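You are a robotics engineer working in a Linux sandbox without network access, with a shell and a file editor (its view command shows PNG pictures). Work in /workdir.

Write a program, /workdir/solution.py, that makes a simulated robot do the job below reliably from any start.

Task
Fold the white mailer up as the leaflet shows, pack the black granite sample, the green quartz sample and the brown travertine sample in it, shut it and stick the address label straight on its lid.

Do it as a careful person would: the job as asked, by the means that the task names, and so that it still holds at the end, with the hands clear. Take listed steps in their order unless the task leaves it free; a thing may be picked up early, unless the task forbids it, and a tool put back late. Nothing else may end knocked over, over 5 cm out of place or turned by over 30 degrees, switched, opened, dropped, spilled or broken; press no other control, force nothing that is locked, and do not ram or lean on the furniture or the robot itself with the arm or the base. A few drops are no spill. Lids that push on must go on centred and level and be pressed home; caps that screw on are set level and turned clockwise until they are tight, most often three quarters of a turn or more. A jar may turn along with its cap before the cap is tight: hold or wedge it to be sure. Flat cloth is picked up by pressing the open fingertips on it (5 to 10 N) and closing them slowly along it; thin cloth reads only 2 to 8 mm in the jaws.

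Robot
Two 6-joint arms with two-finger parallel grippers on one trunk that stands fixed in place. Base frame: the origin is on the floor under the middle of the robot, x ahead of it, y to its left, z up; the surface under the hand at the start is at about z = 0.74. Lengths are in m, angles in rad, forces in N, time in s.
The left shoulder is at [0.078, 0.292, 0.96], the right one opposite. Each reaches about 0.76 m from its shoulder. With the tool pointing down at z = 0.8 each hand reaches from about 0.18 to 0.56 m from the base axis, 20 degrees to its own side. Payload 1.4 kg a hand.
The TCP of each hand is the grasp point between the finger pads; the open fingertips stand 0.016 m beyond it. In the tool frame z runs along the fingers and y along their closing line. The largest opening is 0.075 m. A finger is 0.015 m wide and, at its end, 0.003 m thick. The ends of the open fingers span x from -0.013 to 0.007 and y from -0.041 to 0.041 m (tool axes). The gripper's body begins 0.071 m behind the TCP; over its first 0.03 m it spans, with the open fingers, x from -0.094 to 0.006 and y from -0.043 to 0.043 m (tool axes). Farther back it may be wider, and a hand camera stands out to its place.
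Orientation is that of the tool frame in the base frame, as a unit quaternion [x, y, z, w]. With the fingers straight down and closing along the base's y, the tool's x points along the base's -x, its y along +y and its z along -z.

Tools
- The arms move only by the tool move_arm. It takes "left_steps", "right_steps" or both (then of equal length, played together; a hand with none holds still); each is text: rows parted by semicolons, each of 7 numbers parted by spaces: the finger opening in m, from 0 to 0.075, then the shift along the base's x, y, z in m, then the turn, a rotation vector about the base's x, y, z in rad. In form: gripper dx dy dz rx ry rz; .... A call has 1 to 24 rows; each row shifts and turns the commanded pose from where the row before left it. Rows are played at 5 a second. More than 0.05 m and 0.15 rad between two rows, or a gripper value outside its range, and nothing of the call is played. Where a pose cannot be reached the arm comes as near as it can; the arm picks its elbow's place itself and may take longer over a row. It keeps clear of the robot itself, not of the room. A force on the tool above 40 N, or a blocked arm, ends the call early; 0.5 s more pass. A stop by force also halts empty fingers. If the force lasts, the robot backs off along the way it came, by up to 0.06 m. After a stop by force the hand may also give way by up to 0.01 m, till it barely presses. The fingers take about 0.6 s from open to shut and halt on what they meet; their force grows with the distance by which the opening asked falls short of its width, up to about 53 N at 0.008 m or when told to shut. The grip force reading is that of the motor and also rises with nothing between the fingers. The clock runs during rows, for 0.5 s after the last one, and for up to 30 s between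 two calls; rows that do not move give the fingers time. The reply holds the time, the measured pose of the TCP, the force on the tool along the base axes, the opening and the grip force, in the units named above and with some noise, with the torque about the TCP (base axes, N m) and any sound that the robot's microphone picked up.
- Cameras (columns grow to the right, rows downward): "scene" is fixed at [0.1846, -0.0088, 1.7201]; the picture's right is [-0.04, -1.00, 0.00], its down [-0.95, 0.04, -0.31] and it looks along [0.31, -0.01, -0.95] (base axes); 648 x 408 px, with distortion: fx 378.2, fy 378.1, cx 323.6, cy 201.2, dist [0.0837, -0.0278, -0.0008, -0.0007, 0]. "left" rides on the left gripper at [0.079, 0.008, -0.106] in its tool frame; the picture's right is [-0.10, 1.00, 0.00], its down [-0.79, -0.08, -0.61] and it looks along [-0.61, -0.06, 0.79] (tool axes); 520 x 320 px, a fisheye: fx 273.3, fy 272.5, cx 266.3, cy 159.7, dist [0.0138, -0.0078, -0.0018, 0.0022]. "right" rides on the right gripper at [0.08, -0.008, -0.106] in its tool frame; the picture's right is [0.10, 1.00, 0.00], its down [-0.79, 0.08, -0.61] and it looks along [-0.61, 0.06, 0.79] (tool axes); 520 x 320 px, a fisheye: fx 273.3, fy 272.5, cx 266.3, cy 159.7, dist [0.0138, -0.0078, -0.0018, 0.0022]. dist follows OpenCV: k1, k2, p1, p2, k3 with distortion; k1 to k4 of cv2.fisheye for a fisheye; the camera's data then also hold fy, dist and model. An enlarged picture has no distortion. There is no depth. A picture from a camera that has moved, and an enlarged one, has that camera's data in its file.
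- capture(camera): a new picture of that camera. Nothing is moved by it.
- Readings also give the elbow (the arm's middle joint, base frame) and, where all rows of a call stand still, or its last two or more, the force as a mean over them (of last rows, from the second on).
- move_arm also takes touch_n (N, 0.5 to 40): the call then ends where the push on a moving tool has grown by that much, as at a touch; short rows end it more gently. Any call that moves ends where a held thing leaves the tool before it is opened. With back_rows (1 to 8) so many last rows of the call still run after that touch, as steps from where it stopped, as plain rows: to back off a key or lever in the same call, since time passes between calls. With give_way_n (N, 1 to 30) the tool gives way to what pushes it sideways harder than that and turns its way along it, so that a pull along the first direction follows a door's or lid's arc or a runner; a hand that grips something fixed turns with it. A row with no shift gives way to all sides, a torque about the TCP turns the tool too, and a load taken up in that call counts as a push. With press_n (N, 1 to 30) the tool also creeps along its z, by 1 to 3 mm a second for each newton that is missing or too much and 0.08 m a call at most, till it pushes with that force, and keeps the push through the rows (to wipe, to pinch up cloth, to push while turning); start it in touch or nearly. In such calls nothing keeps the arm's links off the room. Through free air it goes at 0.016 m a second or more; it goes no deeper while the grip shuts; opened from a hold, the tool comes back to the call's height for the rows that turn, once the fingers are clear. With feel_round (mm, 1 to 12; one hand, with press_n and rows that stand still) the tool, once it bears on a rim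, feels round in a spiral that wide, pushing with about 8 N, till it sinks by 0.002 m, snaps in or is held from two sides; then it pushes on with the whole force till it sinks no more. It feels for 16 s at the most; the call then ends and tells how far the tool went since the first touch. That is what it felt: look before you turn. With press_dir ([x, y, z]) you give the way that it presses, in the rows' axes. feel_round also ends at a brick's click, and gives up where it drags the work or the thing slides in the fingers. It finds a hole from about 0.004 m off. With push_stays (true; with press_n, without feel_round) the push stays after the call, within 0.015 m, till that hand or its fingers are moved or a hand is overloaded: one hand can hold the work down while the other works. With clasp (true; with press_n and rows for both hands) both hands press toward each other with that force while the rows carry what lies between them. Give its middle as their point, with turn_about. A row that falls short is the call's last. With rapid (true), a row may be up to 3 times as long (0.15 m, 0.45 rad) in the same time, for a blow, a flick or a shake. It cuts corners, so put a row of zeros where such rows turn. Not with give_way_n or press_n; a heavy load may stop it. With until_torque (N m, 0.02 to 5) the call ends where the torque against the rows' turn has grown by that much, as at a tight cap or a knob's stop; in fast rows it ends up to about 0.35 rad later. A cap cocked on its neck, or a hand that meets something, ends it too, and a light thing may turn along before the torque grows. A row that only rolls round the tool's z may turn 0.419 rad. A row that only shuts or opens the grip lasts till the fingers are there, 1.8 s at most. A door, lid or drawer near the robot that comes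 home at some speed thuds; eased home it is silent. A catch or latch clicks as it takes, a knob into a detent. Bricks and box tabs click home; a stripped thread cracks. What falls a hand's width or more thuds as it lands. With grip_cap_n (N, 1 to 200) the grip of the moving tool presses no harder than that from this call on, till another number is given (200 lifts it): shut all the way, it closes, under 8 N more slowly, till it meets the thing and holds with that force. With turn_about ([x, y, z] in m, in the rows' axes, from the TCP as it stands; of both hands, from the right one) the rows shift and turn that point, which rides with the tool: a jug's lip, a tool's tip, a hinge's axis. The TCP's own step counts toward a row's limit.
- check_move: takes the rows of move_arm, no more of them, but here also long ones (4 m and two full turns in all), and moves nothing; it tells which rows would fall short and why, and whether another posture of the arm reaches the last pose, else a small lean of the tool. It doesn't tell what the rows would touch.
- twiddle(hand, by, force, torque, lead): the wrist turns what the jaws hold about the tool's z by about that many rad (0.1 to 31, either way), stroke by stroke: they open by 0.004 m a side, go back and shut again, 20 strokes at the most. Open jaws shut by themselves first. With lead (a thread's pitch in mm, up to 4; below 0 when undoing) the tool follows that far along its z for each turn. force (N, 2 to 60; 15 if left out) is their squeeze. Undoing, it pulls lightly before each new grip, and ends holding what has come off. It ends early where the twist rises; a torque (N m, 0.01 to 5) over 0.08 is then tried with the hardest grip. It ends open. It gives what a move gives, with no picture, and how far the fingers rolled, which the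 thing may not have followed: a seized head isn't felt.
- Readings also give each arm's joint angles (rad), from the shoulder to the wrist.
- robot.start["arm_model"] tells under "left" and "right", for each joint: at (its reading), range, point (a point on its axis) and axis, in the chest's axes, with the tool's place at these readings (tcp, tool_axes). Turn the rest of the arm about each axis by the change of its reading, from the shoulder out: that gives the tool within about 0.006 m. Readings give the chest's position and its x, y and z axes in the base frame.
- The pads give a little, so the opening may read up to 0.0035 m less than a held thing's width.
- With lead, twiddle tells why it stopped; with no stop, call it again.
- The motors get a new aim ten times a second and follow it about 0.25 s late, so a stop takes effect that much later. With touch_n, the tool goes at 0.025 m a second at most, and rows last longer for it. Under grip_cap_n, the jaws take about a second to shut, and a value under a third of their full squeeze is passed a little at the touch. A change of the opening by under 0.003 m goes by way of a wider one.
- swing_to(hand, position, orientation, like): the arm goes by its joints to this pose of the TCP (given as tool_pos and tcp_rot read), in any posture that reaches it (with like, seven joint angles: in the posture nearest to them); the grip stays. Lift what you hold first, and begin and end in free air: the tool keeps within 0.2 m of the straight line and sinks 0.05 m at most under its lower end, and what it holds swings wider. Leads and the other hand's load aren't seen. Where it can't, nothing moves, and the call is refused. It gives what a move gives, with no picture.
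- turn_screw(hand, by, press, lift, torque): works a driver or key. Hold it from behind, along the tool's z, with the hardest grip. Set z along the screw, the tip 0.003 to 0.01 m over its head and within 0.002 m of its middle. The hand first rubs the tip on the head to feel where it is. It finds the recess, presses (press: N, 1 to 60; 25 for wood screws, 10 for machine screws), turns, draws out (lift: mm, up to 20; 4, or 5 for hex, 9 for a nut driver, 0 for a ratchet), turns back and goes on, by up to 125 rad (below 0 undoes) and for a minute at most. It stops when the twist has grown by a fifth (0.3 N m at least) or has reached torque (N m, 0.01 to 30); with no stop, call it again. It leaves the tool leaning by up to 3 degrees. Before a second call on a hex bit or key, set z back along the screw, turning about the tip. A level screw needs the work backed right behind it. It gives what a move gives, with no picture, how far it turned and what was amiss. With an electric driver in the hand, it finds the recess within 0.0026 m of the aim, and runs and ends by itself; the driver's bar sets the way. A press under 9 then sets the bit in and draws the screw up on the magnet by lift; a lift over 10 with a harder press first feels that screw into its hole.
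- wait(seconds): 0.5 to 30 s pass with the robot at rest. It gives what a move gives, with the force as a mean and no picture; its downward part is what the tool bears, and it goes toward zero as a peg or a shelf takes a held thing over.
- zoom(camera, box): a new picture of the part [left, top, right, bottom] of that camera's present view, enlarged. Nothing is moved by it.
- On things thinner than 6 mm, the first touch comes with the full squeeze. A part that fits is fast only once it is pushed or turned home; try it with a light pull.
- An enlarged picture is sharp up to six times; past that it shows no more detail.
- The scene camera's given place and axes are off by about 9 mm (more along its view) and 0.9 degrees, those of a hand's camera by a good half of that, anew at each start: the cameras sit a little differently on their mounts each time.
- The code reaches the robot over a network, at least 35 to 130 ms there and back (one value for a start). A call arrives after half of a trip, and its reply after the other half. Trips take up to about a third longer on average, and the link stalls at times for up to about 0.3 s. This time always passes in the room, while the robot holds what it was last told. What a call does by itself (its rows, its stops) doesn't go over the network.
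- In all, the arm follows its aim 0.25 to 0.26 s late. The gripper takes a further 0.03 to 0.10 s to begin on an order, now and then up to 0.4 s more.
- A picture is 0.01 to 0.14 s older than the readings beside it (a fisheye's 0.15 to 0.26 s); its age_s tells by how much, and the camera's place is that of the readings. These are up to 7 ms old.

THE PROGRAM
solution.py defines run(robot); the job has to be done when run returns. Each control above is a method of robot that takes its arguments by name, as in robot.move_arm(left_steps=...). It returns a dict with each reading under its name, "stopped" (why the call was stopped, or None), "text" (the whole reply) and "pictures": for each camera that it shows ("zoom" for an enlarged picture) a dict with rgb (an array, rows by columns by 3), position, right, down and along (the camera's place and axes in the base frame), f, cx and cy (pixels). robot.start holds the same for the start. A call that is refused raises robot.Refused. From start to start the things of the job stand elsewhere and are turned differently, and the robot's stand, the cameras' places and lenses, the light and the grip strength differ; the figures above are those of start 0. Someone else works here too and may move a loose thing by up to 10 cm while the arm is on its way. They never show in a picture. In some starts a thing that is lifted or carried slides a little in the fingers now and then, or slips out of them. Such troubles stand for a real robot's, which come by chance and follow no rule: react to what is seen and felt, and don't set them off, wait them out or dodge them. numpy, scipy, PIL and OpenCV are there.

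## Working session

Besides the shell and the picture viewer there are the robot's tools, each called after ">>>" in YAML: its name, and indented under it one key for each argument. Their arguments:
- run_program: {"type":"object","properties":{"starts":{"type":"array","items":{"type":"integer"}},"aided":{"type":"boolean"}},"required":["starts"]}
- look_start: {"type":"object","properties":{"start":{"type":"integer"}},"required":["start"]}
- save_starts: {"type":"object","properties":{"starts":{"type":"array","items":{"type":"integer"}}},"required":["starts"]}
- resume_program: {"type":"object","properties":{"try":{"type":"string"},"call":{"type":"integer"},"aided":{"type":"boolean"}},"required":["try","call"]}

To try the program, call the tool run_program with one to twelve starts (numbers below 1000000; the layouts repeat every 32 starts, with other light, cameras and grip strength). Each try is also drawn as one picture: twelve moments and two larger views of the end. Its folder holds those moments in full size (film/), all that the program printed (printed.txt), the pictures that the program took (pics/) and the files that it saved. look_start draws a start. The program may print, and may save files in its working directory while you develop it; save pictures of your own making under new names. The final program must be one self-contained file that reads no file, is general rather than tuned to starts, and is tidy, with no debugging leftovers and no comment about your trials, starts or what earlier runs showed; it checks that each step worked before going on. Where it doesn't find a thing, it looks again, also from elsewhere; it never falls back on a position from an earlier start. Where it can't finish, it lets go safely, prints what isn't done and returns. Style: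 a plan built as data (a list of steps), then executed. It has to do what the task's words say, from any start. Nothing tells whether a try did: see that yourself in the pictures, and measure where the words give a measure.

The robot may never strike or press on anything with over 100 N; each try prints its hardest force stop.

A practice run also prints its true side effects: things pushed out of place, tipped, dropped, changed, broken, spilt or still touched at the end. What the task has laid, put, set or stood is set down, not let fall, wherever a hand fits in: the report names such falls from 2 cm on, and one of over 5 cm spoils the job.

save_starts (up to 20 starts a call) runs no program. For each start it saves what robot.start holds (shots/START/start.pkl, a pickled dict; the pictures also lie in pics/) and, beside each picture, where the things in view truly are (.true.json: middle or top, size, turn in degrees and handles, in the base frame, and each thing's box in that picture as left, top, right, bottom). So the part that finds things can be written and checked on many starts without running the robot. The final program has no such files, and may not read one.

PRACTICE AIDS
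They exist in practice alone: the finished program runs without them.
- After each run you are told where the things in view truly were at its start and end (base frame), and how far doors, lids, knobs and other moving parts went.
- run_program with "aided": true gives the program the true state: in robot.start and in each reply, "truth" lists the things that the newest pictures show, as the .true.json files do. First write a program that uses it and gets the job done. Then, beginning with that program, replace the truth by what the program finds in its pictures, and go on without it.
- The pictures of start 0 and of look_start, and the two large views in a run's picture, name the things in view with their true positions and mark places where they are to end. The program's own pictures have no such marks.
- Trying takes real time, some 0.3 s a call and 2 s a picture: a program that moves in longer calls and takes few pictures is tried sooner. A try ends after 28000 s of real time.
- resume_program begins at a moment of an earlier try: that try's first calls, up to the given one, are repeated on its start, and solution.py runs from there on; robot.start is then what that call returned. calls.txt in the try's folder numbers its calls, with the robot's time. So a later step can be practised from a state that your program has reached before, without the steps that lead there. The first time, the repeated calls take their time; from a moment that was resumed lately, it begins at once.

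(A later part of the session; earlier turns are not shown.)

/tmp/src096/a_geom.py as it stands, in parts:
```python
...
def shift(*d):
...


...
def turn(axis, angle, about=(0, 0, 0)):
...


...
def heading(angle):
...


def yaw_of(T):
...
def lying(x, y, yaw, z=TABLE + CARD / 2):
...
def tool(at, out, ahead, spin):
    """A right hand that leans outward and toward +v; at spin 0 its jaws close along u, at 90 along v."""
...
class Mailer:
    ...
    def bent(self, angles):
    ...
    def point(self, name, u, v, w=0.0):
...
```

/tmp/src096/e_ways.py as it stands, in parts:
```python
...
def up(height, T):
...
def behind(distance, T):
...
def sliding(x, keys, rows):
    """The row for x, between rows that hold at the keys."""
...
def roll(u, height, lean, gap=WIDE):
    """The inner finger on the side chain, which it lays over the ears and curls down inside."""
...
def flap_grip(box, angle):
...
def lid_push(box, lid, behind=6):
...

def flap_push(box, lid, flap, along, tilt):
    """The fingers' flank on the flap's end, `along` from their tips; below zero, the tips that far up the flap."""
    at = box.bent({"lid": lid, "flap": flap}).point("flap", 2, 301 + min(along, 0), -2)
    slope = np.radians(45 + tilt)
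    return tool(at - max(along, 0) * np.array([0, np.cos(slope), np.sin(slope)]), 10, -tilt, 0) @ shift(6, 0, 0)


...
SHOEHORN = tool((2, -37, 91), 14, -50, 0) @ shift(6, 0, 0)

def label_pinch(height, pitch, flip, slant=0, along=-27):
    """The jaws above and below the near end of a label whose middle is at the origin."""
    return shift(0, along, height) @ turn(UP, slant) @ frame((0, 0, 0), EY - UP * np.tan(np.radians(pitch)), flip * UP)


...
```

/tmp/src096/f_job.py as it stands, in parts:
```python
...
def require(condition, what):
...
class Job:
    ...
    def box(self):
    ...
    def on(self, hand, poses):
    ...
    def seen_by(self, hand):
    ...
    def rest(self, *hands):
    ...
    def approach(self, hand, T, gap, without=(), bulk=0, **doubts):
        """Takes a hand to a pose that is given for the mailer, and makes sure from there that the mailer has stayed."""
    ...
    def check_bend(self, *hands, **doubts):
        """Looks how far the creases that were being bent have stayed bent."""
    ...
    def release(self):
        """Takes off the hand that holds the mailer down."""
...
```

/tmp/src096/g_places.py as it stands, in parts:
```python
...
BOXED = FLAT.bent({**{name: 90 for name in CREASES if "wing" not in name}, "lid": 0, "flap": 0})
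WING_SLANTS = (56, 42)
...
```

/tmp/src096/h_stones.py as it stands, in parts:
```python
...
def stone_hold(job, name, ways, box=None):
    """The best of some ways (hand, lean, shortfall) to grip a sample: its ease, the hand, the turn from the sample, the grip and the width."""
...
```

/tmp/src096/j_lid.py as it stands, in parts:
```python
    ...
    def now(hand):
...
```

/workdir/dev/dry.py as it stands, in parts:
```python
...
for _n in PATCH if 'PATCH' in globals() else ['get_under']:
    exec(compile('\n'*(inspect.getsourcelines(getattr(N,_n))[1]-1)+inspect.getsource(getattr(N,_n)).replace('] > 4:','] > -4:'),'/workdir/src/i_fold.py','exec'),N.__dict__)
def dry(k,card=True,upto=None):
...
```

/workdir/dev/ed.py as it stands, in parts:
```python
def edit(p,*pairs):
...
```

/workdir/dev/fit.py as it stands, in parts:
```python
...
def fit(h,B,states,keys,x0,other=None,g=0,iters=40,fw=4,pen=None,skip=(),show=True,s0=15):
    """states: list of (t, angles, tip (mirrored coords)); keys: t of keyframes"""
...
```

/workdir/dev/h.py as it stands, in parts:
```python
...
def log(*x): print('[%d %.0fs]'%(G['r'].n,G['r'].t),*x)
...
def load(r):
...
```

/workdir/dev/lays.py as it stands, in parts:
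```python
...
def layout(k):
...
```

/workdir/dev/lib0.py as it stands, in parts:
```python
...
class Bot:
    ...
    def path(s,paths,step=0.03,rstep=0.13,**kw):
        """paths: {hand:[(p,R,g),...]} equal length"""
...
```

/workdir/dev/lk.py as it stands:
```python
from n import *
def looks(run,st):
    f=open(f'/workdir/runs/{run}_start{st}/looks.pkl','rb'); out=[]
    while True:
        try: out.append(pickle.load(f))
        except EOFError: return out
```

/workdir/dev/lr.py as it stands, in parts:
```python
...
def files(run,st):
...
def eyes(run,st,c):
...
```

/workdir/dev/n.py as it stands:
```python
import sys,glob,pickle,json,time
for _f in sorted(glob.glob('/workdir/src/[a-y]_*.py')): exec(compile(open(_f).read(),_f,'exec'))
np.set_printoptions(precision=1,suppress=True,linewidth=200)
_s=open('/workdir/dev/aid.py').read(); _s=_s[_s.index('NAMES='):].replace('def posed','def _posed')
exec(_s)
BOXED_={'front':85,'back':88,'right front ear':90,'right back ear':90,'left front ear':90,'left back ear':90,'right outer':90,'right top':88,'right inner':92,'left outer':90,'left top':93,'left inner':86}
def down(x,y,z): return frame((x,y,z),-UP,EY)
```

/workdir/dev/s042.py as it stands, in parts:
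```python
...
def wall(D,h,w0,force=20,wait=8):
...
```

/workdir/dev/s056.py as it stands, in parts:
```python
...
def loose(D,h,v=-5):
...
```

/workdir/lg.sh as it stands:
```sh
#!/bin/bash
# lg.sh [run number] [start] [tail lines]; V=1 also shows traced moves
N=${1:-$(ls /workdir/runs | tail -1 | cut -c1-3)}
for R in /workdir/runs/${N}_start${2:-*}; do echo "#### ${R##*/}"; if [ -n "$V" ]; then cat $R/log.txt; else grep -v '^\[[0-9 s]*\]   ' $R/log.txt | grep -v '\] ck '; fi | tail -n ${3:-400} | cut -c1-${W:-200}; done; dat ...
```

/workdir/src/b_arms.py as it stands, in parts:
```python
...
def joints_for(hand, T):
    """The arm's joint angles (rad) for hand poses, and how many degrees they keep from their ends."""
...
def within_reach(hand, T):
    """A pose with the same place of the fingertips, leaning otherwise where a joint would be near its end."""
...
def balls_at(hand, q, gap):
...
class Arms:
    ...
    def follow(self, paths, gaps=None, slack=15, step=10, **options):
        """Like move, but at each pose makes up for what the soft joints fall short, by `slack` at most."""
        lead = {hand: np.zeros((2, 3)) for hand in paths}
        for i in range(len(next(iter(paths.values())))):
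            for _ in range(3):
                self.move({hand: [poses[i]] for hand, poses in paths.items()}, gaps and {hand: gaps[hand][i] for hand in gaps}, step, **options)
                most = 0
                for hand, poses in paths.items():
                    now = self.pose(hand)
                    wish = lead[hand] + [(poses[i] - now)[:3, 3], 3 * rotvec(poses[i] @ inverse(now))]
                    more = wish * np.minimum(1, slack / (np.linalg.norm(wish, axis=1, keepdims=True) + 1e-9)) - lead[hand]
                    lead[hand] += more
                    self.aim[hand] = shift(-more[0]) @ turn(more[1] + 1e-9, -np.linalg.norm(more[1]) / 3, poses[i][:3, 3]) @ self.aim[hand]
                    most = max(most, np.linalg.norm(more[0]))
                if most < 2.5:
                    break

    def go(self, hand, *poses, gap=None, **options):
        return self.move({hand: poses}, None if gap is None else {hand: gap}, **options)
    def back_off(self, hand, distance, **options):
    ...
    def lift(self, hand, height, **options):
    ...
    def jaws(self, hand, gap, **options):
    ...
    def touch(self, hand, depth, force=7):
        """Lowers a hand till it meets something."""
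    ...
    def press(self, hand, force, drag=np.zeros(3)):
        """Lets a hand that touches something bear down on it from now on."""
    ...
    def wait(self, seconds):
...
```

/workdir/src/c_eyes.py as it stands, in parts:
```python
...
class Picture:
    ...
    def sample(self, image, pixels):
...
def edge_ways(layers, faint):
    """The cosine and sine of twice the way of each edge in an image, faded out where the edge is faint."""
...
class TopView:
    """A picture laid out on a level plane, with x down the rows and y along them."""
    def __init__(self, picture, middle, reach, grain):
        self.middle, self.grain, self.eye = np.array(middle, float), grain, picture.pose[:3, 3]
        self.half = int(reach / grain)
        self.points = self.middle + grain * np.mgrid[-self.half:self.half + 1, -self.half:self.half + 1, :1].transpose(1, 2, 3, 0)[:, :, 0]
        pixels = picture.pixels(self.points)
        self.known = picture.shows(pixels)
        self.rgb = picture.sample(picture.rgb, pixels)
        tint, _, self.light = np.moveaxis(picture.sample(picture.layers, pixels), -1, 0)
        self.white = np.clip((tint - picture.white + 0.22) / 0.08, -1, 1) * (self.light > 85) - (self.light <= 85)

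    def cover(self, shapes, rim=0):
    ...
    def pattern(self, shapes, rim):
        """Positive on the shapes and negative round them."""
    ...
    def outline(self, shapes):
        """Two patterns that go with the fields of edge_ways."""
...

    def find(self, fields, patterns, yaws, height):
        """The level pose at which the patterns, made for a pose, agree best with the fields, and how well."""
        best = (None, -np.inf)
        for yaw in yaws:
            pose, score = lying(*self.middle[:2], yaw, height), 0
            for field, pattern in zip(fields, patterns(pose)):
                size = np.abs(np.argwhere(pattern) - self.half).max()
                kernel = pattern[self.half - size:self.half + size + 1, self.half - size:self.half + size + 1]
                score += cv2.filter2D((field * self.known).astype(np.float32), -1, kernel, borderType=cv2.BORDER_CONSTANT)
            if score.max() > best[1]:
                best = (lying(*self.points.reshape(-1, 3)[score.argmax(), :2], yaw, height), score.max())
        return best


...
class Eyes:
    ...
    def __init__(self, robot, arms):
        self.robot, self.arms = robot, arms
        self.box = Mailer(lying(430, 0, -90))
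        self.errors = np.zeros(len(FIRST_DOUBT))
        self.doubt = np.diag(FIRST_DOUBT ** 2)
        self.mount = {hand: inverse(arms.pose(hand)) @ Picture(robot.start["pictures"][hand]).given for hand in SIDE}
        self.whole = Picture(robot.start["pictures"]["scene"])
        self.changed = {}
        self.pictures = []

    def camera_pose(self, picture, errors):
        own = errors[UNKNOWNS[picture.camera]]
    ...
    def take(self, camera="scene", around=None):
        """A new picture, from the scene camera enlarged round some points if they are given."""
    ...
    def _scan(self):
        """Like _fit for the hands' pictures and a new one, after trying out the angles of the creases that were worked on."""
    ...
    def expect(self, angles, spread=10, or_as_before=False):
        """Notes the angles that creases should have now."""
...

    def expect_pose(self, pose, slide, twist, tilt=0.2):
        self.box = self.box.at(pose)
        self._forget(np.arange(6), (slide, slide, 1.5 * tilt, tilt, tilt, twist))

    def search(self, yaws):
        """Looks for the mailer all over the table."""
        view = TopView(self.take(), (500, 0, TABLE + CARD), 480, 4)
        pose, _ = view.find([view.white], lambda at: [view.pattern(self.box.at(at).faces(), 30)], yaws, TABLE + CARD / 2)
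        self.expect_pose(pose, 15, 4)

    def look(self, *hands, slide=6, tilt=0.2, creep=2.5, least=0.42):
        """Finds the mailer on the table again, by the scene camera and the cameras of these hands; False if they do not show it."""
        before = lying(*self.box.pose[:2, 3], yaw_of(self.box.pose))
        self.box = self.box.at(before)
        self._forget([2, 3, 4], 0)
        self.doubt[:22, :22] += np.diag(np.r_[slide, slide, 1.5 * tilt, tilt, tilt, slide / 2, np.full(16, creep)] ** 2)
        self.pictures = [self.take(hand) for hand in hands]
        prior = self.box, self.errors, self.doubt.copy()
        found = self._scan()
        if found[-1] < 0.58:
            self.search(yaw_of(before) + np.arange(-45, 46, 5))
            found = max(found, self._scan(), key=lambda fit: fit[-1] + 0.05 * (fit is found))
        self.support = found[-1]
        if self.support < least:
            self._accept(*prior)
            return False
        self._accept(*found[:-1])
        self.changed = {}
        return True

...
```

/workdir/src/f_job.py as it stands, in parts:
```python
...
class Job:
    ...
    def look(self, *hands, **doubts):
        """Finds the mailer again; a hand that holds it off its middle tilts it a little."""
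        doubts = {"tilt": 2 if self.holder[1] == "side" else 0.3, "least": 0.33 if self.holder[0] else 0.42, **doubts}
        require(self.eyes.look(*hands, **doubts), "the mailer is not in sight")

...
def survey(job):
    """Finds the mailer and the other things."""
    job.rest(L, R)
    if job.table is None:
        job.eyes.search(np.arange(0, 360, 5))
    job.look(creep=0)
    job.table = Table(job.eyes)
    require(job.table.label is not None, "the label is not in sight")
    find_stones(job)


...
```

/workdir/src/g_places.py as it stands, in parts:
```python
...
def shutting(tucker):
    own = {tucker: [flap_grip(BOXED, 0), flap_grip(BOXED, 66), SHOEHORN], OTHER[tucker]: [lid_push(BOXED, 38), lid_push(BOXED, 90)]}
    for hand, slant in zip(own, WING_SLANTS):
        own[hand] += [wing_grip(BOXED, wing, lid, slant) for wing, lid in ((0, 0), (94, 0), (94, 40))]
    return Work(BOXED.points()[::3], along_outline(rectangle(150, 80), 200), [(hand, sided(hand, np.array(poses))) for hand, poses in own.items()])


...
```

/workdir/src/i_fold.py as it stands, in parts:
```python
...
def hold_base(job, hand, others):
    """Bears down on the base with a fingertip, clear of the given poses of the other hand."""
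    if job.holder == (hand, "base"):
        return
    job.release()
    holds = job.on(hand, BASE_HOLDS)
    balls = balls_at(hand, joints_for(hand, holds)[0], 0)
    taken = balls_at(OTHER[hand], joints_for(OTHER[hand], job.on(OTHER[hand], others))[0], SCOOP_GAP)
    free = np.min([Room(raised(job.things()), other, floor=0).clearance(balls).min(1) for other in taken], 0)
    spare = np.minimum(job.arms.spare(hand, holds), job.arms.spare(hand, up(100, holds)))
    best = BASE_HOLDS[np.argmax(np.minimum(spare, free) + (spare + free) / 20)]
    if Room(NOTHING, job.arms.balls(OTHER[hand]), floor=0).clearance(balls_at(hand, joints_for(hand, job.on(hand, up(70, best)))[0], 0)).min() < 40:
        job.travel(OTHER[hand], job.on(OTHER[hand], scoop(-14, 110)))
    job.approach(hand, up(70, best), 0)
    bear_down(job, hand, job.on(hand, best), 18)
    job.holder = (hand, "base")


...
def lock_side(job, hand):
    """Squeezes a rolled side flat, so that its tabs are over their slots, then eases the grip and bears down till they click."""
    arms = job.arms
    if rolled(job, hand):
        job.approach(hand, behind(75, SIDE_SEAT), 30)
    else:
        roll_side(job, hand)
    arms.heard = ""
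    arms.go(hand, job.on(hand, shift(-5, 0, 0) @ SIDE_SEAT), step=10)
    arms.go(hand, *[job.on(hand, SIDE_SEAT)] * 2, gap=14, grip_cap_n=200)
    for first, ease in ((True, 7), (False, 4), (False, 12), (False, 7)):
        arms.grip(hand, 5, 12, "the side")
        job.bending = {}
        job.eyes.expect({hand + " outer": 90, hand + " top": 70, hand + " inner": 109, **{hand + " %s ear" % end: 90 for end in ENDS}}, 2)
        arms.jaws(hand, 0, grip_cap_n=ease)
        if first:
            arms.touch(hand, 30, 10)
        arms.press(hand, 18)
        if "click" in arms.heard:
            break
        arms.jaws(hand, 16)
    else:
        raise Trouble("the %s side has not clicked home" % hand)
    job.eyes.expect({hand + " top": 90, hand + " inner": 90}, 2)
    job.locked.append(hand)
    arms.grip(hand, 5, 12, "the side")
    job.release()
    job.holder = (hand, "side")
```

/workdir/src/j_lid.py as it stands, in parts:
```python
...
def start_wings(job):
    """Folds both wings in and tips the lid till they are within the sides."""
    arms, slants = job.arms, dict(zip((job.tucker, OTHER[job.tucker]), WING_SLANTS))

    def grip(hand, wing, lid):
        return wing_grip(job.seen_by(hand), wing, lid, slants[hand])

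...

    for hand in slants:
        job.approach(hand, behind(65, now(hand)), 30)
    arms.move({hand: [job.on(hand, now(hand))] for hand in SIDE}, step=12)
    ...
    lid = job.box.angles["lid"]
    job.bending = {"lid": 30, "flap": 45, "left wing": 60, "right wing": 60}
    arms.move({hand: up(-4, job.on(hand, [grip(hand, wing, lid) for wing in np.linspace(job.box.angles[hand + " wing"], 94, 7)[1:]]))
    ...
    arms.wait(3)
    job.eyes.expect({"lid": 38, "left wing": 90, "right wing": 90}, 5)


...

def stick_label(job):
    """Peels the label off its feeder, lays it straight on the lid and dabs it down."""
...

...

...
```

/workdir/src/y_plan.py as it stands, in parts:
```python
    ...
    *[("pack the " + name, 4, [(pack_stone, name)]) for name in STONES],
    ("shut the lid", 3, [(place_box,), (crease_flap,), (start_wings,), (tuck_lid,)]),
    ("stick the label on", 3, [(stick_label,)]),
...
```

```bash
cd /workdir; python3 - <<'EOF'
import sys; sys.path.insert(0,'dev')
from ed import edit
edit('src/c_eyes.py',
('''        self.white = np.clip((tint - picture.white + 0.22) / 0.08, -1, 1) * (self.light > 85) - (self.light <= 85)
''','''        self.grey = np.clip((self.tint - picture.white + 0.22) / 0.08, -1, 1)
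        self.white = np.where(self.light > 85, self.grey, -1)
'''),
('        tint, _, self.light = np.moveaxis(picture.sample(picture.layers, pixels), -1, 0)','        self.tint, _, self.light = np.moveaxis(picture.sample(picture.layers, pixels), -1, 0)'),
('def find(self, fields, patterns, yaws, height):','def find(self, fields, patterns, yaws, height, reach=np.inf):'),
('''            pose, score = lying(*self.middle[:2], yaw, height), 0
''','''            pose, score = lying(*self.middle[:2], yaw, height), np.where(np.linalg.norm(self.points - self.middle, axis=2) > reach, -9.0, 0)
'''),
('''        self.changed = {}
        self.pictures = []
''','''        self.changed = {}
        self.loose = dict.fromkeys(CREASES, 1.0)
        self.pictures = []
'''),
('''    def expect_pose(self''','''    def fix(self, angles):
        """Notes the angles that creases keep from now on."""
        self.expect(angles, 1)
        self.loose.update(dict.fromkeys(angles, 0))

    def expect_pose(self'''),
(('    def search(self, yaws):','    def look(self'),'''    def search(self):
        """Looks for the blank all over the table."""
        view = TopView(self.take(), (500, 0, TABLE + CARD), 480, 4)
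        pose, _ = view.find([view.white], lambda at: [view.pattern(self.box.at(at).faces(), 30)], np.arange(0, 360, 5), TABLE + CARD / 2)
        self.expect_pose(pose, 15, 4)

    def search_round(self, pose, reach, twist):
        """Looks for the mailer round a pose."""
        def patterns(at):
            faces = self.box.at(at).faces()
            return [view.pattern(faces, 30) / 2] + view.outline(faces)

        view = TopView(self.take(), pose[:3, 3], 480, 4)
        fields = [view.grey, *edge_ways(np.dstack([100 * view.tint, 30 * np.log(view.light + 12)]), 3)]
        self.expect_pose(view.find(fields, patterns, yaw_of(pose) + np.arange(-twist, twist + 1, 5), pose[2, 3], reach)[0], 18, 4)

'''),
('least=0.42):','least=0.38):'),
('slide / 2, np.full(16, creep)]','slide / 2, creep * np.array(list(self.loose.values()))]'),
('''        if found[-1] < 0.58:
            self.search(yaw_of(before) + np.arange(-45, 46, 5))
            found = max(found, self._scan(), key=lambda fit: fit[-1] + 0.05 * (fit is found))
''','''        for enough, reach, twist in ((0.55, 130, 40), (least, 250, 180)):
            if found[-1] < enough:
                self.search_round(before, reach, twist)
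                found = max(found, self._scan(), key=lambda fit: fit[-1] + 0.05 * (fit is found))
'''))
edit('src/f_job.py',('job.eyes.search(np.arange(0, 360, 5))','job.eyes.search()'),('0.33 if self.holder[0] else 0.42','0.32 if self.holder[0] else 0.38'))
edit('src/i_fold.py',('''    job.eyes.expect({hand + " top": 90, hand + " inner": 90}, 2)
''','''    job.eyes.fix({hand + " outer": 90, hand + " top": 88, hand + " inner": 92, **{hand + " %s ear" % end: 90 for end in ENDS}})
    job.eyes.loose.update(dict.fromkeys(ENDS, 0.4))
'''))
edit('src/b_arms.py',('''        lead = {hand: np.zeros((2, 3)) for hand in paths}
''','''        lead = {hand: np.zeros((2, 3)) for hand in paths}
        paths = {hand: [within_reach(hand, T) for T in poses] for hand, poses in paths.items()}
'''),
('''                if most < 2.5:
                    break
''','''                if most < 2.5:
                    break
        return max(np.linalg.norm((poses[-1] - self.pose(hand))[:3, 3]) for hand, poses in paths.items())
'''),
('''        """Like move, but at each pose makes up for what the soft joints fall short, by `slack` at most."""''','''        """Like move, but makes up for what the soft joints fall short, by `slack` at most; tells what is missing in the end."""'''))
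edit('src/e_ways.py',
(('def flap_push(box','def label_pinch'),'''def flap_fold(box, lid, flap):
    """The fingers' flank on the flap's end; a push there does not close the lid."""
    along, tilt = sliding(flap, (50, 80, 96, 116), ((19, 5), (19, 5), (17, 12), (15, 30)))
    at = box.bent({"lid": lid, "flap": flap}).point("flap", 2, 301, -2)
    return tool(at - along * np.roll(heading(45 + tilt), 1), 10, -tilt, 0) @ shift(6, 0, 0)


def flap_push(box, lid, flap, behind=3):
    """A fingertip on the back of the creased flap."""
    at = box.bent({"lid": lid, "flap": flap}).point("flap", 2, 278, -behind)
    return tool(at, 14, -np.interp(lid + flap, (105, 157, 175), (22, 44, 50)), 0)


'''))
edit('src/g_places.py',('flap_grip(BOXED, 66), SHOEHORN]','flap_grip(BOXED, 66), flap_push(BOXED, 64, 112)]'))
edit('src/j_lid.py',
('''    job.release()
    job.look()
    job.tucker''','''    job.release()
    job.look()
    if job.box.angles["lid"] > 15:
        return
    job.tucker'''),
('''    def grip(hand, wing, lid):''','''    if job.box.angles["lid"] > 35:
        return

    def grip(hand, wing, lid):'''),
('''(job.tucker, OTHER[job.tucker]), WING_SLANTS))

''','''(job.tucker, OTHER[job.tucker]), WING_SLANTS))
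'''),
('job.approach(hand, behind(65, now(hand)), 30)','job.approach(hand, behind(65, now(hand)), 30, without=["flap"] * int(job.box.angles["flap"] > 45))'),
('{"lid": 30, "flap": 45, "left wing": 60, "right wing": 60}','{"lid": 25, "left wing": 70, "right wing": 70}'),
(('''    job.eyes.expect({"lid": 38, "left wing": 90''','def stick_label'),'''    job.eyes.expect({"lid": 39, "left wing": 90, "right wing": 90}, 3)
    job.look(slide=10, tilt=1.5, least=0.3)


def at_lid(job, angle, behind=6):
    return job.on(OTHER[job.tucker], lid_push(job.seen_by(OTHER[job.tucker]), angle, behind))


def steady_lid(job):
    """Lets the wings go one by one, with a fingertip behind the lid before the second."""
    arms, hand, other = job.arms, job.tucker, OTHER[job.tucker]
    arms.jaws(other, 20)
    arms.back_off(other, 45)
    job.approach(other, lid_push(job.seen_by(other), job.box.angles["lid"], 24), 0, tilt=1.5, least=0.3)
    job.holder = (other, "loose")
    arms.follow({other: [at_lid(job, job.box.angles["lid"])]}, slack=6)
    arms.jaws(hand, 20)
    arms.back_off(hand, 42)


def fold_flap(job):
    """Folds the flap well past square, so that it stays bent."""
    arms, hand, other = job.arms, job.tucker, OTHER[job.tucker]
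    if job.box.angles["flap"] > 58:
        return
    job.approach(hand, up(22, flap_fold(job.seen_by(hand), job.box.angles["lid"], job.box.angles["flap"])), 0, tilt=1)
    lid = job.box.angles["lid"]
    for flaps, pause in (((50, 66, 80, 94, 106, 118), 3), ((104, 90, 76, 60), 0.5)):
        lids = np.maximum(lid, np.interp(flaps, (50, 106), (39, 42)))
        arms.follow({hand: job.on(hand, [flap_fold(job.seen_by(hand), *angles) for angles in zip(lids, flaps)]),
                     other: [at_lid(job, angle) for angle in lids]}, slack=35, step=6)
        arms.wait(pause)
    arms.go(hand, up(15, behind(20, arms.aim[hand])))
    job.eyes.expect({"lid": max(lid, 41)}, 3)
    job.bending = {"flap": 68}
    job.check_bend(hand)
    require(job.box.angles["flap"] > 50, "the flap has not stayed bent")


def tuck_flap(job):
    """One fingertip closes the lid while the other holds the flap back, till it is in behind the front wall."""
    arms, hand, other = job.arms, job.tucker, OTHER[job.tucker]

    def through(lids, flaps, behind=3):
        pushes = [flap_push(job.seen_by(hand), *angles, behind) for angles in zip(lids, flaps)]
        return arms.follow({hand: job.on(hand, pushes), other: [at_lid(job, angle) for angle in lids]}, slack=32, step=6)

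    if job.box.angles["lid"] > 60:
        return
    job.approach(hand, flap_push(job.seen_by(hand), job.box.angles["lid"], job.box.angles["flap"], 28), 0)
    lid = max(job.box.angles["lid"], 42)
    job.bending = {"flap": 72, "lid": 45}
    require(through([lid] * 4, np.linspace(job.box.angles["flap"], 116, 4)) < 8, "the flap does not give way")
    require(through(np.linspace(lid, 66, 6)[1:], np.linspace(116, 112, 5)) < 9, "the lid does not close")
    job.bending = {"flap": 98, "lid": 66}
    arms.follow({hand: [behind(distance, arms.pose(hand)) for distance in (20, 40)]}, slack=32)
    job.eyes.expect(job.bending, 5)


def press_lid(job):
    """Pushes the lid home."""
    arms, hand = job.arms, OTHER[job.tucker]
    job.bending = {"lid": 92}
    arms.follow({hand: [at_lid(job, angle) for angle in (72, 78, 85) if angle > job.box.angles["lid"] or angle == 85]}, slack=12, step=6)
    arms.touch(hand, 25, 9)
    arms.press(hand, 14)
    arms.wait(8)
    arms.lift(hand, 60, step=6)
    job.holder = (None, None)
    job.eyes.expect({"flap": 88}, 3)
    job.rest(job.tucker)
    job.check_bend(hand, slide=10)
    require(job.box.angles["back"] + job.box.angles["lid"] > 174, "the lid has not stayed shut")


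'''))
edit('src/y_plan.py',('(start_wings,), (tuck_lid,)]','(start_wings,), (steady_lid,), (fold_flap,), (tuck_flap,), (press_lid,)]'),('("shut the lid", 3,','("shut the lid", 4,'))
EOF
sed -n 70,100p dev/dry.py; cat dev/lays.py; grep -n "search" dev/h.py dev/lr.py dev/lays.py dev/pl.py
```

```text
    job=layout(k); r=Fake(job); r.card=card; job.arms.robot=job.eyes.robot=r; bad=None
    for i,(f,*a) in [(i*10+j,x) for i,p in enumerate(PLAN) for j,x in enumerate(p[2])][4:upto]:
        r.step=i
        try: f(job,*a)
        except Exception as e: bad=(i,repr(e),['%s:%d'%(f.name,f.lineno) for f in traceback.extract_tb(e.__traceback__)[1:]]); break
    return job,r,bad
if __name__=='__main__':
    card=sys.argv[1]=='c'
    for k in map(int,sys.argv[2:]):
        t0=time.time(); job,r,bad=dry(k,card); print('==',k,job.carrier[0],job.tucker[0],'calls',r.n,'t %.0f'%r.t,'cpu %.0f'%(time.time()-t0),bad or '')
        agg={}
        for st,w,h,x in r.rec:
            fl=[('%s%.0f'%(n,x[n])) for n,lim in (('spare',3),('thing',6),('arm',12),('chest',0)) if x[n]<lim and not (n=='thing' and ('stone' in w or 'label' in w))]+(['%s%.0f'%x['card'][::-1]] if x['card'][0]<5 else [])
            if fl: agg.setdefault(st,{})[w.replace('_','')+h[0].upper()]=','.join(fl)
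        for st in agg: print('  ',st,*['%s=%s'%x for x in agg[st].items()])
import sys; sys.path.insert(0,'/workdir/dev')
from n import *
class Shots:
    def __init__(s,k): s.start=pickle.load(open(f'/workdir/shots/{k}/start.pkl','rb'))
    def capture(s,camera): return s.start
    def zoom(s,camera,box): return {'pictures':{'zoom':s.start['pictures']['scene']}}
def layout(k):
    r=Shots(k); job=Job(r); e=job.eyes; T={t['name']:t for t in json.load(open(f'/workdir/shots/{k}/pics/000_scene.true.json'))['things']}
    for h in SIDE:
        f=f'/workdir/shots/{k}/pics/000_{h}.true.json'; T={**{t['name']:t for t in json.load(open(f))['things']},**T}
    P=lambda n,z=TABLE: lying(*(1000*np.array(T[n]['centre'][:2])),T[n]['yaw'],z)
    try: d=pickle.load(open(f'/tmp/lay{k}.pkl','rb'))
    except Exception:
        e.search(np.arange(0,360,5)); e.learn([e.take(around=e.box.points())]); G=P('white mailer',741.5)@inverse(e.box.pose); t=Table(e)
        d=dict(low=t.low+G[:2,3]*0+(P('white mailer')-e.box.pose)[:2,3],high=t.high+(P('white mailer')-e.box.pose)[:2,3],leaflet=apply(G,t.leaflet),wood=t.wood); pickle.dump(d,open(f'/tmp/lay{k}.pkl','wb'))
    t=Table.__new__(Table); t.__dict__.update(d); t.eyes=e; t.stones={n:P(n) for n in STONES}; t.label=P('address label',800); t.feeder=t.label@shift(0,36,-60)
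    e.box=Mailer(P('white mailer',741.5)); job.table=t
    for h in SIDE:
        X=REST[h]@shift(0,0,-TIP); job.arms.reply[h+'_tool_pos']=X[:3,3]/1000; job.arms.reply[h+'_tcp_rot']=Rotation.from_matrix(X[:3,:3]).as_quat()
    job.arms.unload(L,R)
    return job
dev/h.py:55:            if 'heard' in s.reply['text']: log('   ',re.search('heard.*',s.reply['text'])[0][:60])
dev/lr.py:28:    if not any(x.endswith('scene.png') for x in F): e.search=lambda y:None
dev/lays.py:14:        e.search(np.arange(0,360,5)); e.learn([e.take(around=e.box.points())]); G=P('white mailer',741.5)@inverse(e.box.pose); t=Table(e)
```

```bash
cd /workdir; W=190 ./lg.sh 096 65 400 | awk '/== 90/{p=1} p' ; grep -h "table (" runs/096_start{65,70,75,77}/log.txt; python3 dev/bx.py 096 65 352 372 | head -40; W=190 ./lg.sh 096 75 24;  python3 dev/bx.py 096 75 136 148
```

```text
[358 633s] == 90 pack_stone brown travertine sample cpu47 wall1475
[359 633s] stone brown scene True (723 89) err(-8 3 1)
[369 655s] stone brown scene True (723 89) err(-8 3 1)
[369 655s] TROUBLE the brown travertine sample cannot be gripped pack_stone:190 pick_stone:47 require:11
[373 655s] look  0.57  (422 -44 -88) front=84 back=86 LO=90 LT=84 LI=95 LBE=90 LFE=89 RO=90 RT=84 RI=95 RBE=90 RFE=89 | err (3 3 -0) back:+6? lid:-7? LT:+11 LI:-5? RT:+8 RI:-14 0.5s
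[373 655s] == 90 pack_stone brown travertine sample cpu49 wall1509
[374 655s] stone brown scene True (723 88) err(-8 2 1)
[383 676s] stone brown scene True (723 88) err(-9 2 1)
[383 676s] TROUBLE the brown travertine sample cannot be gripped pack_stone:190 pick_stone:47 require:11
[387 676s] look  0.58  (422 -44 -88) front=84 back=86 LO=90 LT=84 LI=95 LBE=90 LFE=89 RO=90 RT=84 RI=95 RBE=90 RFE=89 | err (4 3 -0) back:+8? lid:-9? LT:+13 LFE:-5? RT:+13 RI:-18 0.5s
[387 676s] == 90 pack_stone brown travertine sample cpu51 wall1546
[388 676s] stone brown scene True (723 88) err(-9 2 1)
[397 697s] stone brown scene True (723 88) err(-9 2 1)
[397 697s] TROUBLE the brown travertine sample cannot be gripped pack_stone:190 pick_stone:47 require:11
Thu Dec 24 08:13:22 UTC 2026
[57 80s] table (316 -447) (1021 273) leaflet 798 carrier left stuck [] slide 0 start(436 -78 -91) twist(20 0 0) topple(310 15 16) sides(405 -45 -90) bl>l30(599 224)
[57 74s] table (178 -354) (889 366) leaflet 700 carrier left stuck ['black granite sample'] slide 2 start(350 -30 -90) twist(20 0 0) topple(310 -30 4) sides(345 -75 -90)
[58 74s] table (268 -348) (976 369) leaflet 728 carrier left stuck [] slide 2 start(370 -60 -90) twist(20 0 0) topple(340 30 16) sides(390 75 -85) gr>l30(623 176) bl>l15(575 332)
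[73 97s] table (268 -348) (976 369) leaflet 728 carrier left stuck [] slide 2 start(370 -60 -90) twist(20 0 0) topple(310 -15 4) sides(390 75 -85) bl>l30(623 176) gr>l15(575 332)
[57 81s] table (217 -249) (925 468) leaflet 714 carrier right stuck [] slide 2 start(350 60 -90) twist(20 0 0) topple(325 60 4) sides(375 150 -95) gr>l15(539 416) bl>l-15(347 404) bl>l30(623 392)
[86 122s] table (217 -249) (925 468) leaflet 714 carrier right stuck [] slide 2 start(350 90 -90) twist(20 0 0) topple(325 60 4) sides(375 150 -95) bl>l15(263 -184)
352 L(-3 -16 114) d(0 0 0 0) F(0 -1 -1) g59.7 | front=84 back=86 LO=90 LT=84 LI=95 LBE=90 LFE=89 RO=90 RT=84 RI=95 RBE=90 RFE=89 P=422 -44 742 -88 0 0
353 L(-1 -5 36) d(2 1 0 0) F(-1 -2 -1) g59.7 |
354 L(-2 -6 34) d(0 0 0 0) F(1 1 -2) g59.7 |
355 L(-4 -7 18) d(0 0 0 0) F(-2 -2 0) g59.7 |
356 L(-3 -7 18) d(1 1 -1 0) F(0 0 -1) g71.4 |
357 L(-4 -17 114) d(0 -1 -1 0) F(0 0 -2) g71.4 |
358 == 90 pack_stone brown travertine sample cpu47 wall1475
359 stone brown scene True (723 89) err(-8 3 1)
361 L(-124 297 50) d(2 3 1 0) F(2 7 -2) g0 |
362 L(-125 297 26) d(2 3 0 0) F(-2 -8 1) g0 |
363 L(-127 294 26) d(0 -1 -1 0) F(2 7 -2) g0 |
364 L(-126 294 22) d(0 0 0 0) F(2 3 -1) g0 |
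365 L(-121 305 18) d(4 11 -3 3) F(1 3 4) g0 |
366 L(-141 253 2) d(1 4 -15 1) F(2 5 2) g0 |
367 L(-147 238 46) d(-5 -11 -32 3) F(0 0 -2) g0 |
368 L(-488 -124 178) d(1 1 0 0) F(0 2 0) g0 |
369 stone brown scene True (723 89) err(-8 3 1)
369 TROUBLE the brown travertine sample cannot be gripped pack_stone:190 pick_stone:47 require:11
369 L(-488 -124 178) d(1 1 0 0) F(0 2 0) g0 R(392 -157 178) d(1 -1 0 1) F(0 -1 0) g33.5 |
#### 096_start75
[65 92s] TROUBLE the left hand has missed the green quartz sample clear_stones:151 park_stone:108 pick_stone:64 grip:292
[69 97s] look  0.98  (435 -12 -107)  | err (-1 1 0)  0.1s
[69 97s] == 30 survey cpu19 wall223
[70 97s] look  0.98  (435 -12 -107)  | err (-1 1 0)  0.1s
[73 97s] == 31 choose_places cpu21 wall232
[73 97s] table (268 -348) (976 369) leaflet 728 carrier left stuck [] slide 2 start(370 -60 -90) twist(20 0 0) topple(310 -15 4) sides(390 75 -85) bl>l30(623 176) gr>l15(575 332)
[73 97s] == 32 clear_stones cpu27 wall238
[75 108s] stone black left True (444 300) err(1 1 -1)
[89 128s] stone green left True (335 308) err(-2 3 2)
[101 146s] == 33 slide_blank cpu28 wall305
[106 152s] look lr 0.95  (435 -12 -107)  | err (-1 2 0)  0.5s
[116 167s] look  0.89  (415 -33 -101)  | err (-1 1 0)  0.1s
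[118 170s] look  0.77  (385 -60 -91)  | err (-1 2 0)  0.1s
[120 172s] look  0.77  (375 -64 -88)  | err (-1 2 -0)  0.1s
[122 173s] look  0.76  (374 -64 -88)  | err (-1 2 0)  0.1s
[126 175s] look lr 0.88  (374 -64 -88)  | err (-1 2 0)  0.5s
[126 175s] == 34 fold_ends cpu29 wall379
[129 177s] look r 0.82  (374 -64 -88)  | err (-1 2 0)  0.2s
[137 186s] look l 0.83  (374 -64 -88)  | err (-1 3 0)  0.3s
[147 206s] TROUBLE the left hand has missed the side of the blank fold_ends:186 take_up:109 grip:292
[152 216s] look  0.84  (374 -64 -88)  | err (-1 2 -0)  0.1s
[152 216s] == 30 survey cpu30 wall456
[153 216s] look  0.84  (374 -64 -88)  | err (-1 2 -0)  0.1s
[159 220s] TROUBLE a sample is not in sight survey:149 find_stones:138 require:11
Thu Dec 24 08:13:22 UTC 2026
137 look l 0.83  (374 -64 -88) err (-1 3 0)  0.3s
138 L(-226 -20 62) d(1 0 0 0) F(-1 -1 1) g60.3 | P=374 -64 742 -88 0 0
139 L(-227 -20 16) d(0 0 2 0) F(0 -1 2) g60.3 |
140 L(-227 -20 14) d(0 0 -1 0) F(0 -1 0) g60.3 |
141 L(-227 -20 0) d(0 0 0 0) F(-1 -2 1) g60.3 |
142 L(-207 -22 26) d(-16 -1 -1 4) F(-4 2 0) g60.7 | LO=3 LT=7 LI=7
143 L(-206 -4 20) d(-19 1 -3 5) F(-7 -1 2) g60.7 | LT=10 LI=10
145 L(-183 0 40) d(-1 1 -2 0) F(0 0 1) g60.3 |
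146 L(-194 -1 22) d(-1 0 -3 0) F(1 0 2) g25.3 |
147 L(-194 -2 22) d(-1 0 -3 0) F(0 1 -1) g0 |
147 TROUBLE the left hand has missed the side of the blank fold_ends:186 take_up:109 grip:292
147 L(-194 -2 22) d(-1 0 -3 0) F(0 1 -1) g0 R(32 0 -2) d(0 0 0 0) F(2 -2 19) g0 |
```

```bash
cd /workdir/dev; sed -i 's/e.search=lambda y:None/e.search_round=lambda *y:None/' lr.py; grep "stone\b\|stone " ../runs/096_start65/log.txt | cut -c1-100| head; python3 - <<'EOF'
from lays import *
for k in range(16):
    j=layout(k); print(k,f1([*j.box.pose[:2,3],yaw_of(j.box.pose)]),*['%s%s r%d'%(n[:2],f1(p[:2,3]),min(np.linalg.norm((p[:3,3]-SHOULDER[h])[:2]) for h in SIDE)) for n,p in j.table.stones.items()],'label',f1([*j.table.label[:2,3],yaw_of(j.table.label)]))
c=pickle.load(open('/workdir/runs/096_start65/ck_090.pkl','rb')); j=c['job']; print(j.table.stones)
j.arms.robot=None
P=j.table.stones[STONES[2]]
for way in ANY_WAY+[(L,55,15),(L,60,20),(L,70,22)]: print(way,stone_hold(j,STONES[2],[way])[:3])
for lean in (30,40,50,60,70,80):
    r=[r for r in range(500,800,2) if joints_for(L,lying(60+r,300,-90,TABLE+4)@tool((0,0,0),0,-lean,0))[1]>0]
    T=lying(60+r[-1],300,-90,TABLE+4)@tool((0,0,0),0,-lean,0); T2=T@turn(UP,180); T3=T@turn(UP,90)
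    print(lean,r[-1],[(round(float(joints_for(L,X)[1])),round((balls_at(L,joints_for(L,X)[0],60)[:,2]-RADII-TABLE)[[*range(3,10),*range(13,len(RADII))]].min())) for X in (T,T2,T3)])
EOF
```

```text
[59 88s] stone black left True (376 204) err(-4 3 0)
[311 562s] == 70 pack_stone black granite sample cpu42 wall1344
[314 564s] stone black scene True (597 219) err(-8 1 0)
[317 573s] stone black left True (602 221) err(-3 3 0)
[335 599s] == 80 pack_stone green quartz sample cpu44 wall1416
[336 599s] stone green scene True (606 96) err(-7 2 0)
[339 606s] stone green left True (609 96) err(-4 2 0)
[358 633s] == 90 pack_stone brown travertine sample cpu47 wall1475
[359 633s] stone brown scene True (723 89) err(-8 3 1)
[369 655s] stone brown scene True (723 89) err(-8 3 1)
0 (411 -19 -103) bl(384 251) r327 gr(552 275) r492 br(618 158) r575 label (633 -259 -121)
1 (440 -80 -91) bl(380 201) r334 gr(598 92) r576 br(731 86) r704 label (581 -359 -109)
2 (311 75 -110) bl(271 343) r215 gr(495 332) r436 br(365 357) r310 label (493 -184 -110)
3 (435 -4 -99) bl(332 168) r302 gr(453 278) r393 br(586 218) r532 label (581 -343 -77)
4 (436 118 -158) bl(342 319) r282 gr(502 363) r446 br(637 343) r578 label (455 -218 -103)
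5 (399 -21 -115) bl(329 248) r273 gr(413 254) r355 br(574 156) r533 label (530 -264 -116)
6 (320 8 -87) bl(232 290) r172 gr(506 253) r448 br(363 306) r303 label (436 -209 -68)
7 (386 14 -75) bl(289 298) r229 gr(442 315) r382 br(559 231) r503 label (540 -224 -108)
8 (353 -57 -74) bl(306 256) r249 gr(606 199) r555 br(462 224) r409 label (494 -294 -95)
9 (410 33 -120) bl(316 275) r257 gr(370 367) r317 br(517 366) r461 label (597 -224 -107)
10 (348 -2 -69) bl(242 345) r187 gr(370 265) r311 br(547 289) r487 label (505 -190 -118)
11 (435 -12 -107) bl(443 299) r383 gr(372 223) r321 br(627 273) r567 label (496 -267 -105)
12 (388 -75 -77) bl(343 238) r289 gr(490 260) r431 br(600 201) r549 label (621 -328 -96)
13 (384 168 -117) bl(264 340) r207 gr(357 400) r313 br(597 297) r537 label (504 -147 -120)
14 (465 -46 -112) bl(375 166) r342 gr(505 262) r446 br(616 197) r565 label (617 -303 -103)
15 (539 -141 36) bl(397 210) r348 gr(499 185) r453 br(614 117) r583 label (583 -346 -93)
{'brown travertine sample': array([[ -0.2,  -1. ,   0. , 725.8],
       [  1. ,  -0.2,   0. ,  87.8],
       [  0. ,   0. ,   1. , 740. ],
       [  0. ,   0. ,   0. ,   1. ]])}
('left', 30, 3) (np.float64(-45.2809295946347), 'left', 180)
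('left', 15, 2) (np.float64(-76.18183274469158), 'left', 180)
('left', 0, 0) (np.float64(-71.15631864424341), 'left', 0)
('left', -15, 0) (np.float64(-39.97672170651043), 'left', 0)
('left', 40, 5) (np.float64(-26.484651373021336), 'left', 180)
('left', 46, 15) (np.float64(-12.554936695060462), 'left', 180)
('right', 30, 3) (np.float64(-77.20572215083155), 'right', 180)
('right', 15, 2) (np.float64(-110.24231604594587), 'right', 180)
('right', 0, 0) (np.float64(-104.66944834441603), 'right', 0)
('right', -15, 0) (np.float64(-70.01563289015138), 'right', 0)
('right', 40, 5) (np.float64(-56.57235508952914), 'right', 180)
('right', 46, 15) (np.float64(-41.109401071758725), 'right', 180)
('left', 55, 15) (np.float64(2.5371610046711908), 'left', 180)
('left', 60, 20) (np.float64(1.017332675098963), 'left', 180)
('left', 70, 22) (np.float64(-20.401941674685496), 'left', 180)
30 616 [(1, 22), (-62, 4), (19, 2)]
40 658 [(1, 20), (-62, -13), (16, -6)]
50 694 [(1, 0), (-62, -31), (13, -14)]
60 724 [(1, -27), (-62, -48), (8, -21)]
70 746 [(0, -54), (-62, -63), (2, -31)]
80 756 [(0, -80), (-62, -75), (-3, -44)]
```

```bash
cd /workdir; python3 - <<'EOF'
import sys; sys.path.insert(0,'dev')
from lr import *
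F=files('096',75); print({k:os.path.basename(v) for k,v in F.items() if k>150})
G=files('096',65)
ims=[cv2.imread(F[k]) for k in (154,159)]+[cv2.imread(G[min(k for k in G if k>369 and 'scene' in G[k])])]
cv2.imwrite('/tmp/v.png',np.hstack(ims))
EOF
```

```text
{152: '178_zoom.png', 153: '179_zoom.png', 154: '180_scene.png', 155: '181_zoom.png', 156: '182_scene.png', 159: '185_scene.png', 160: '186_scene.png'}
```

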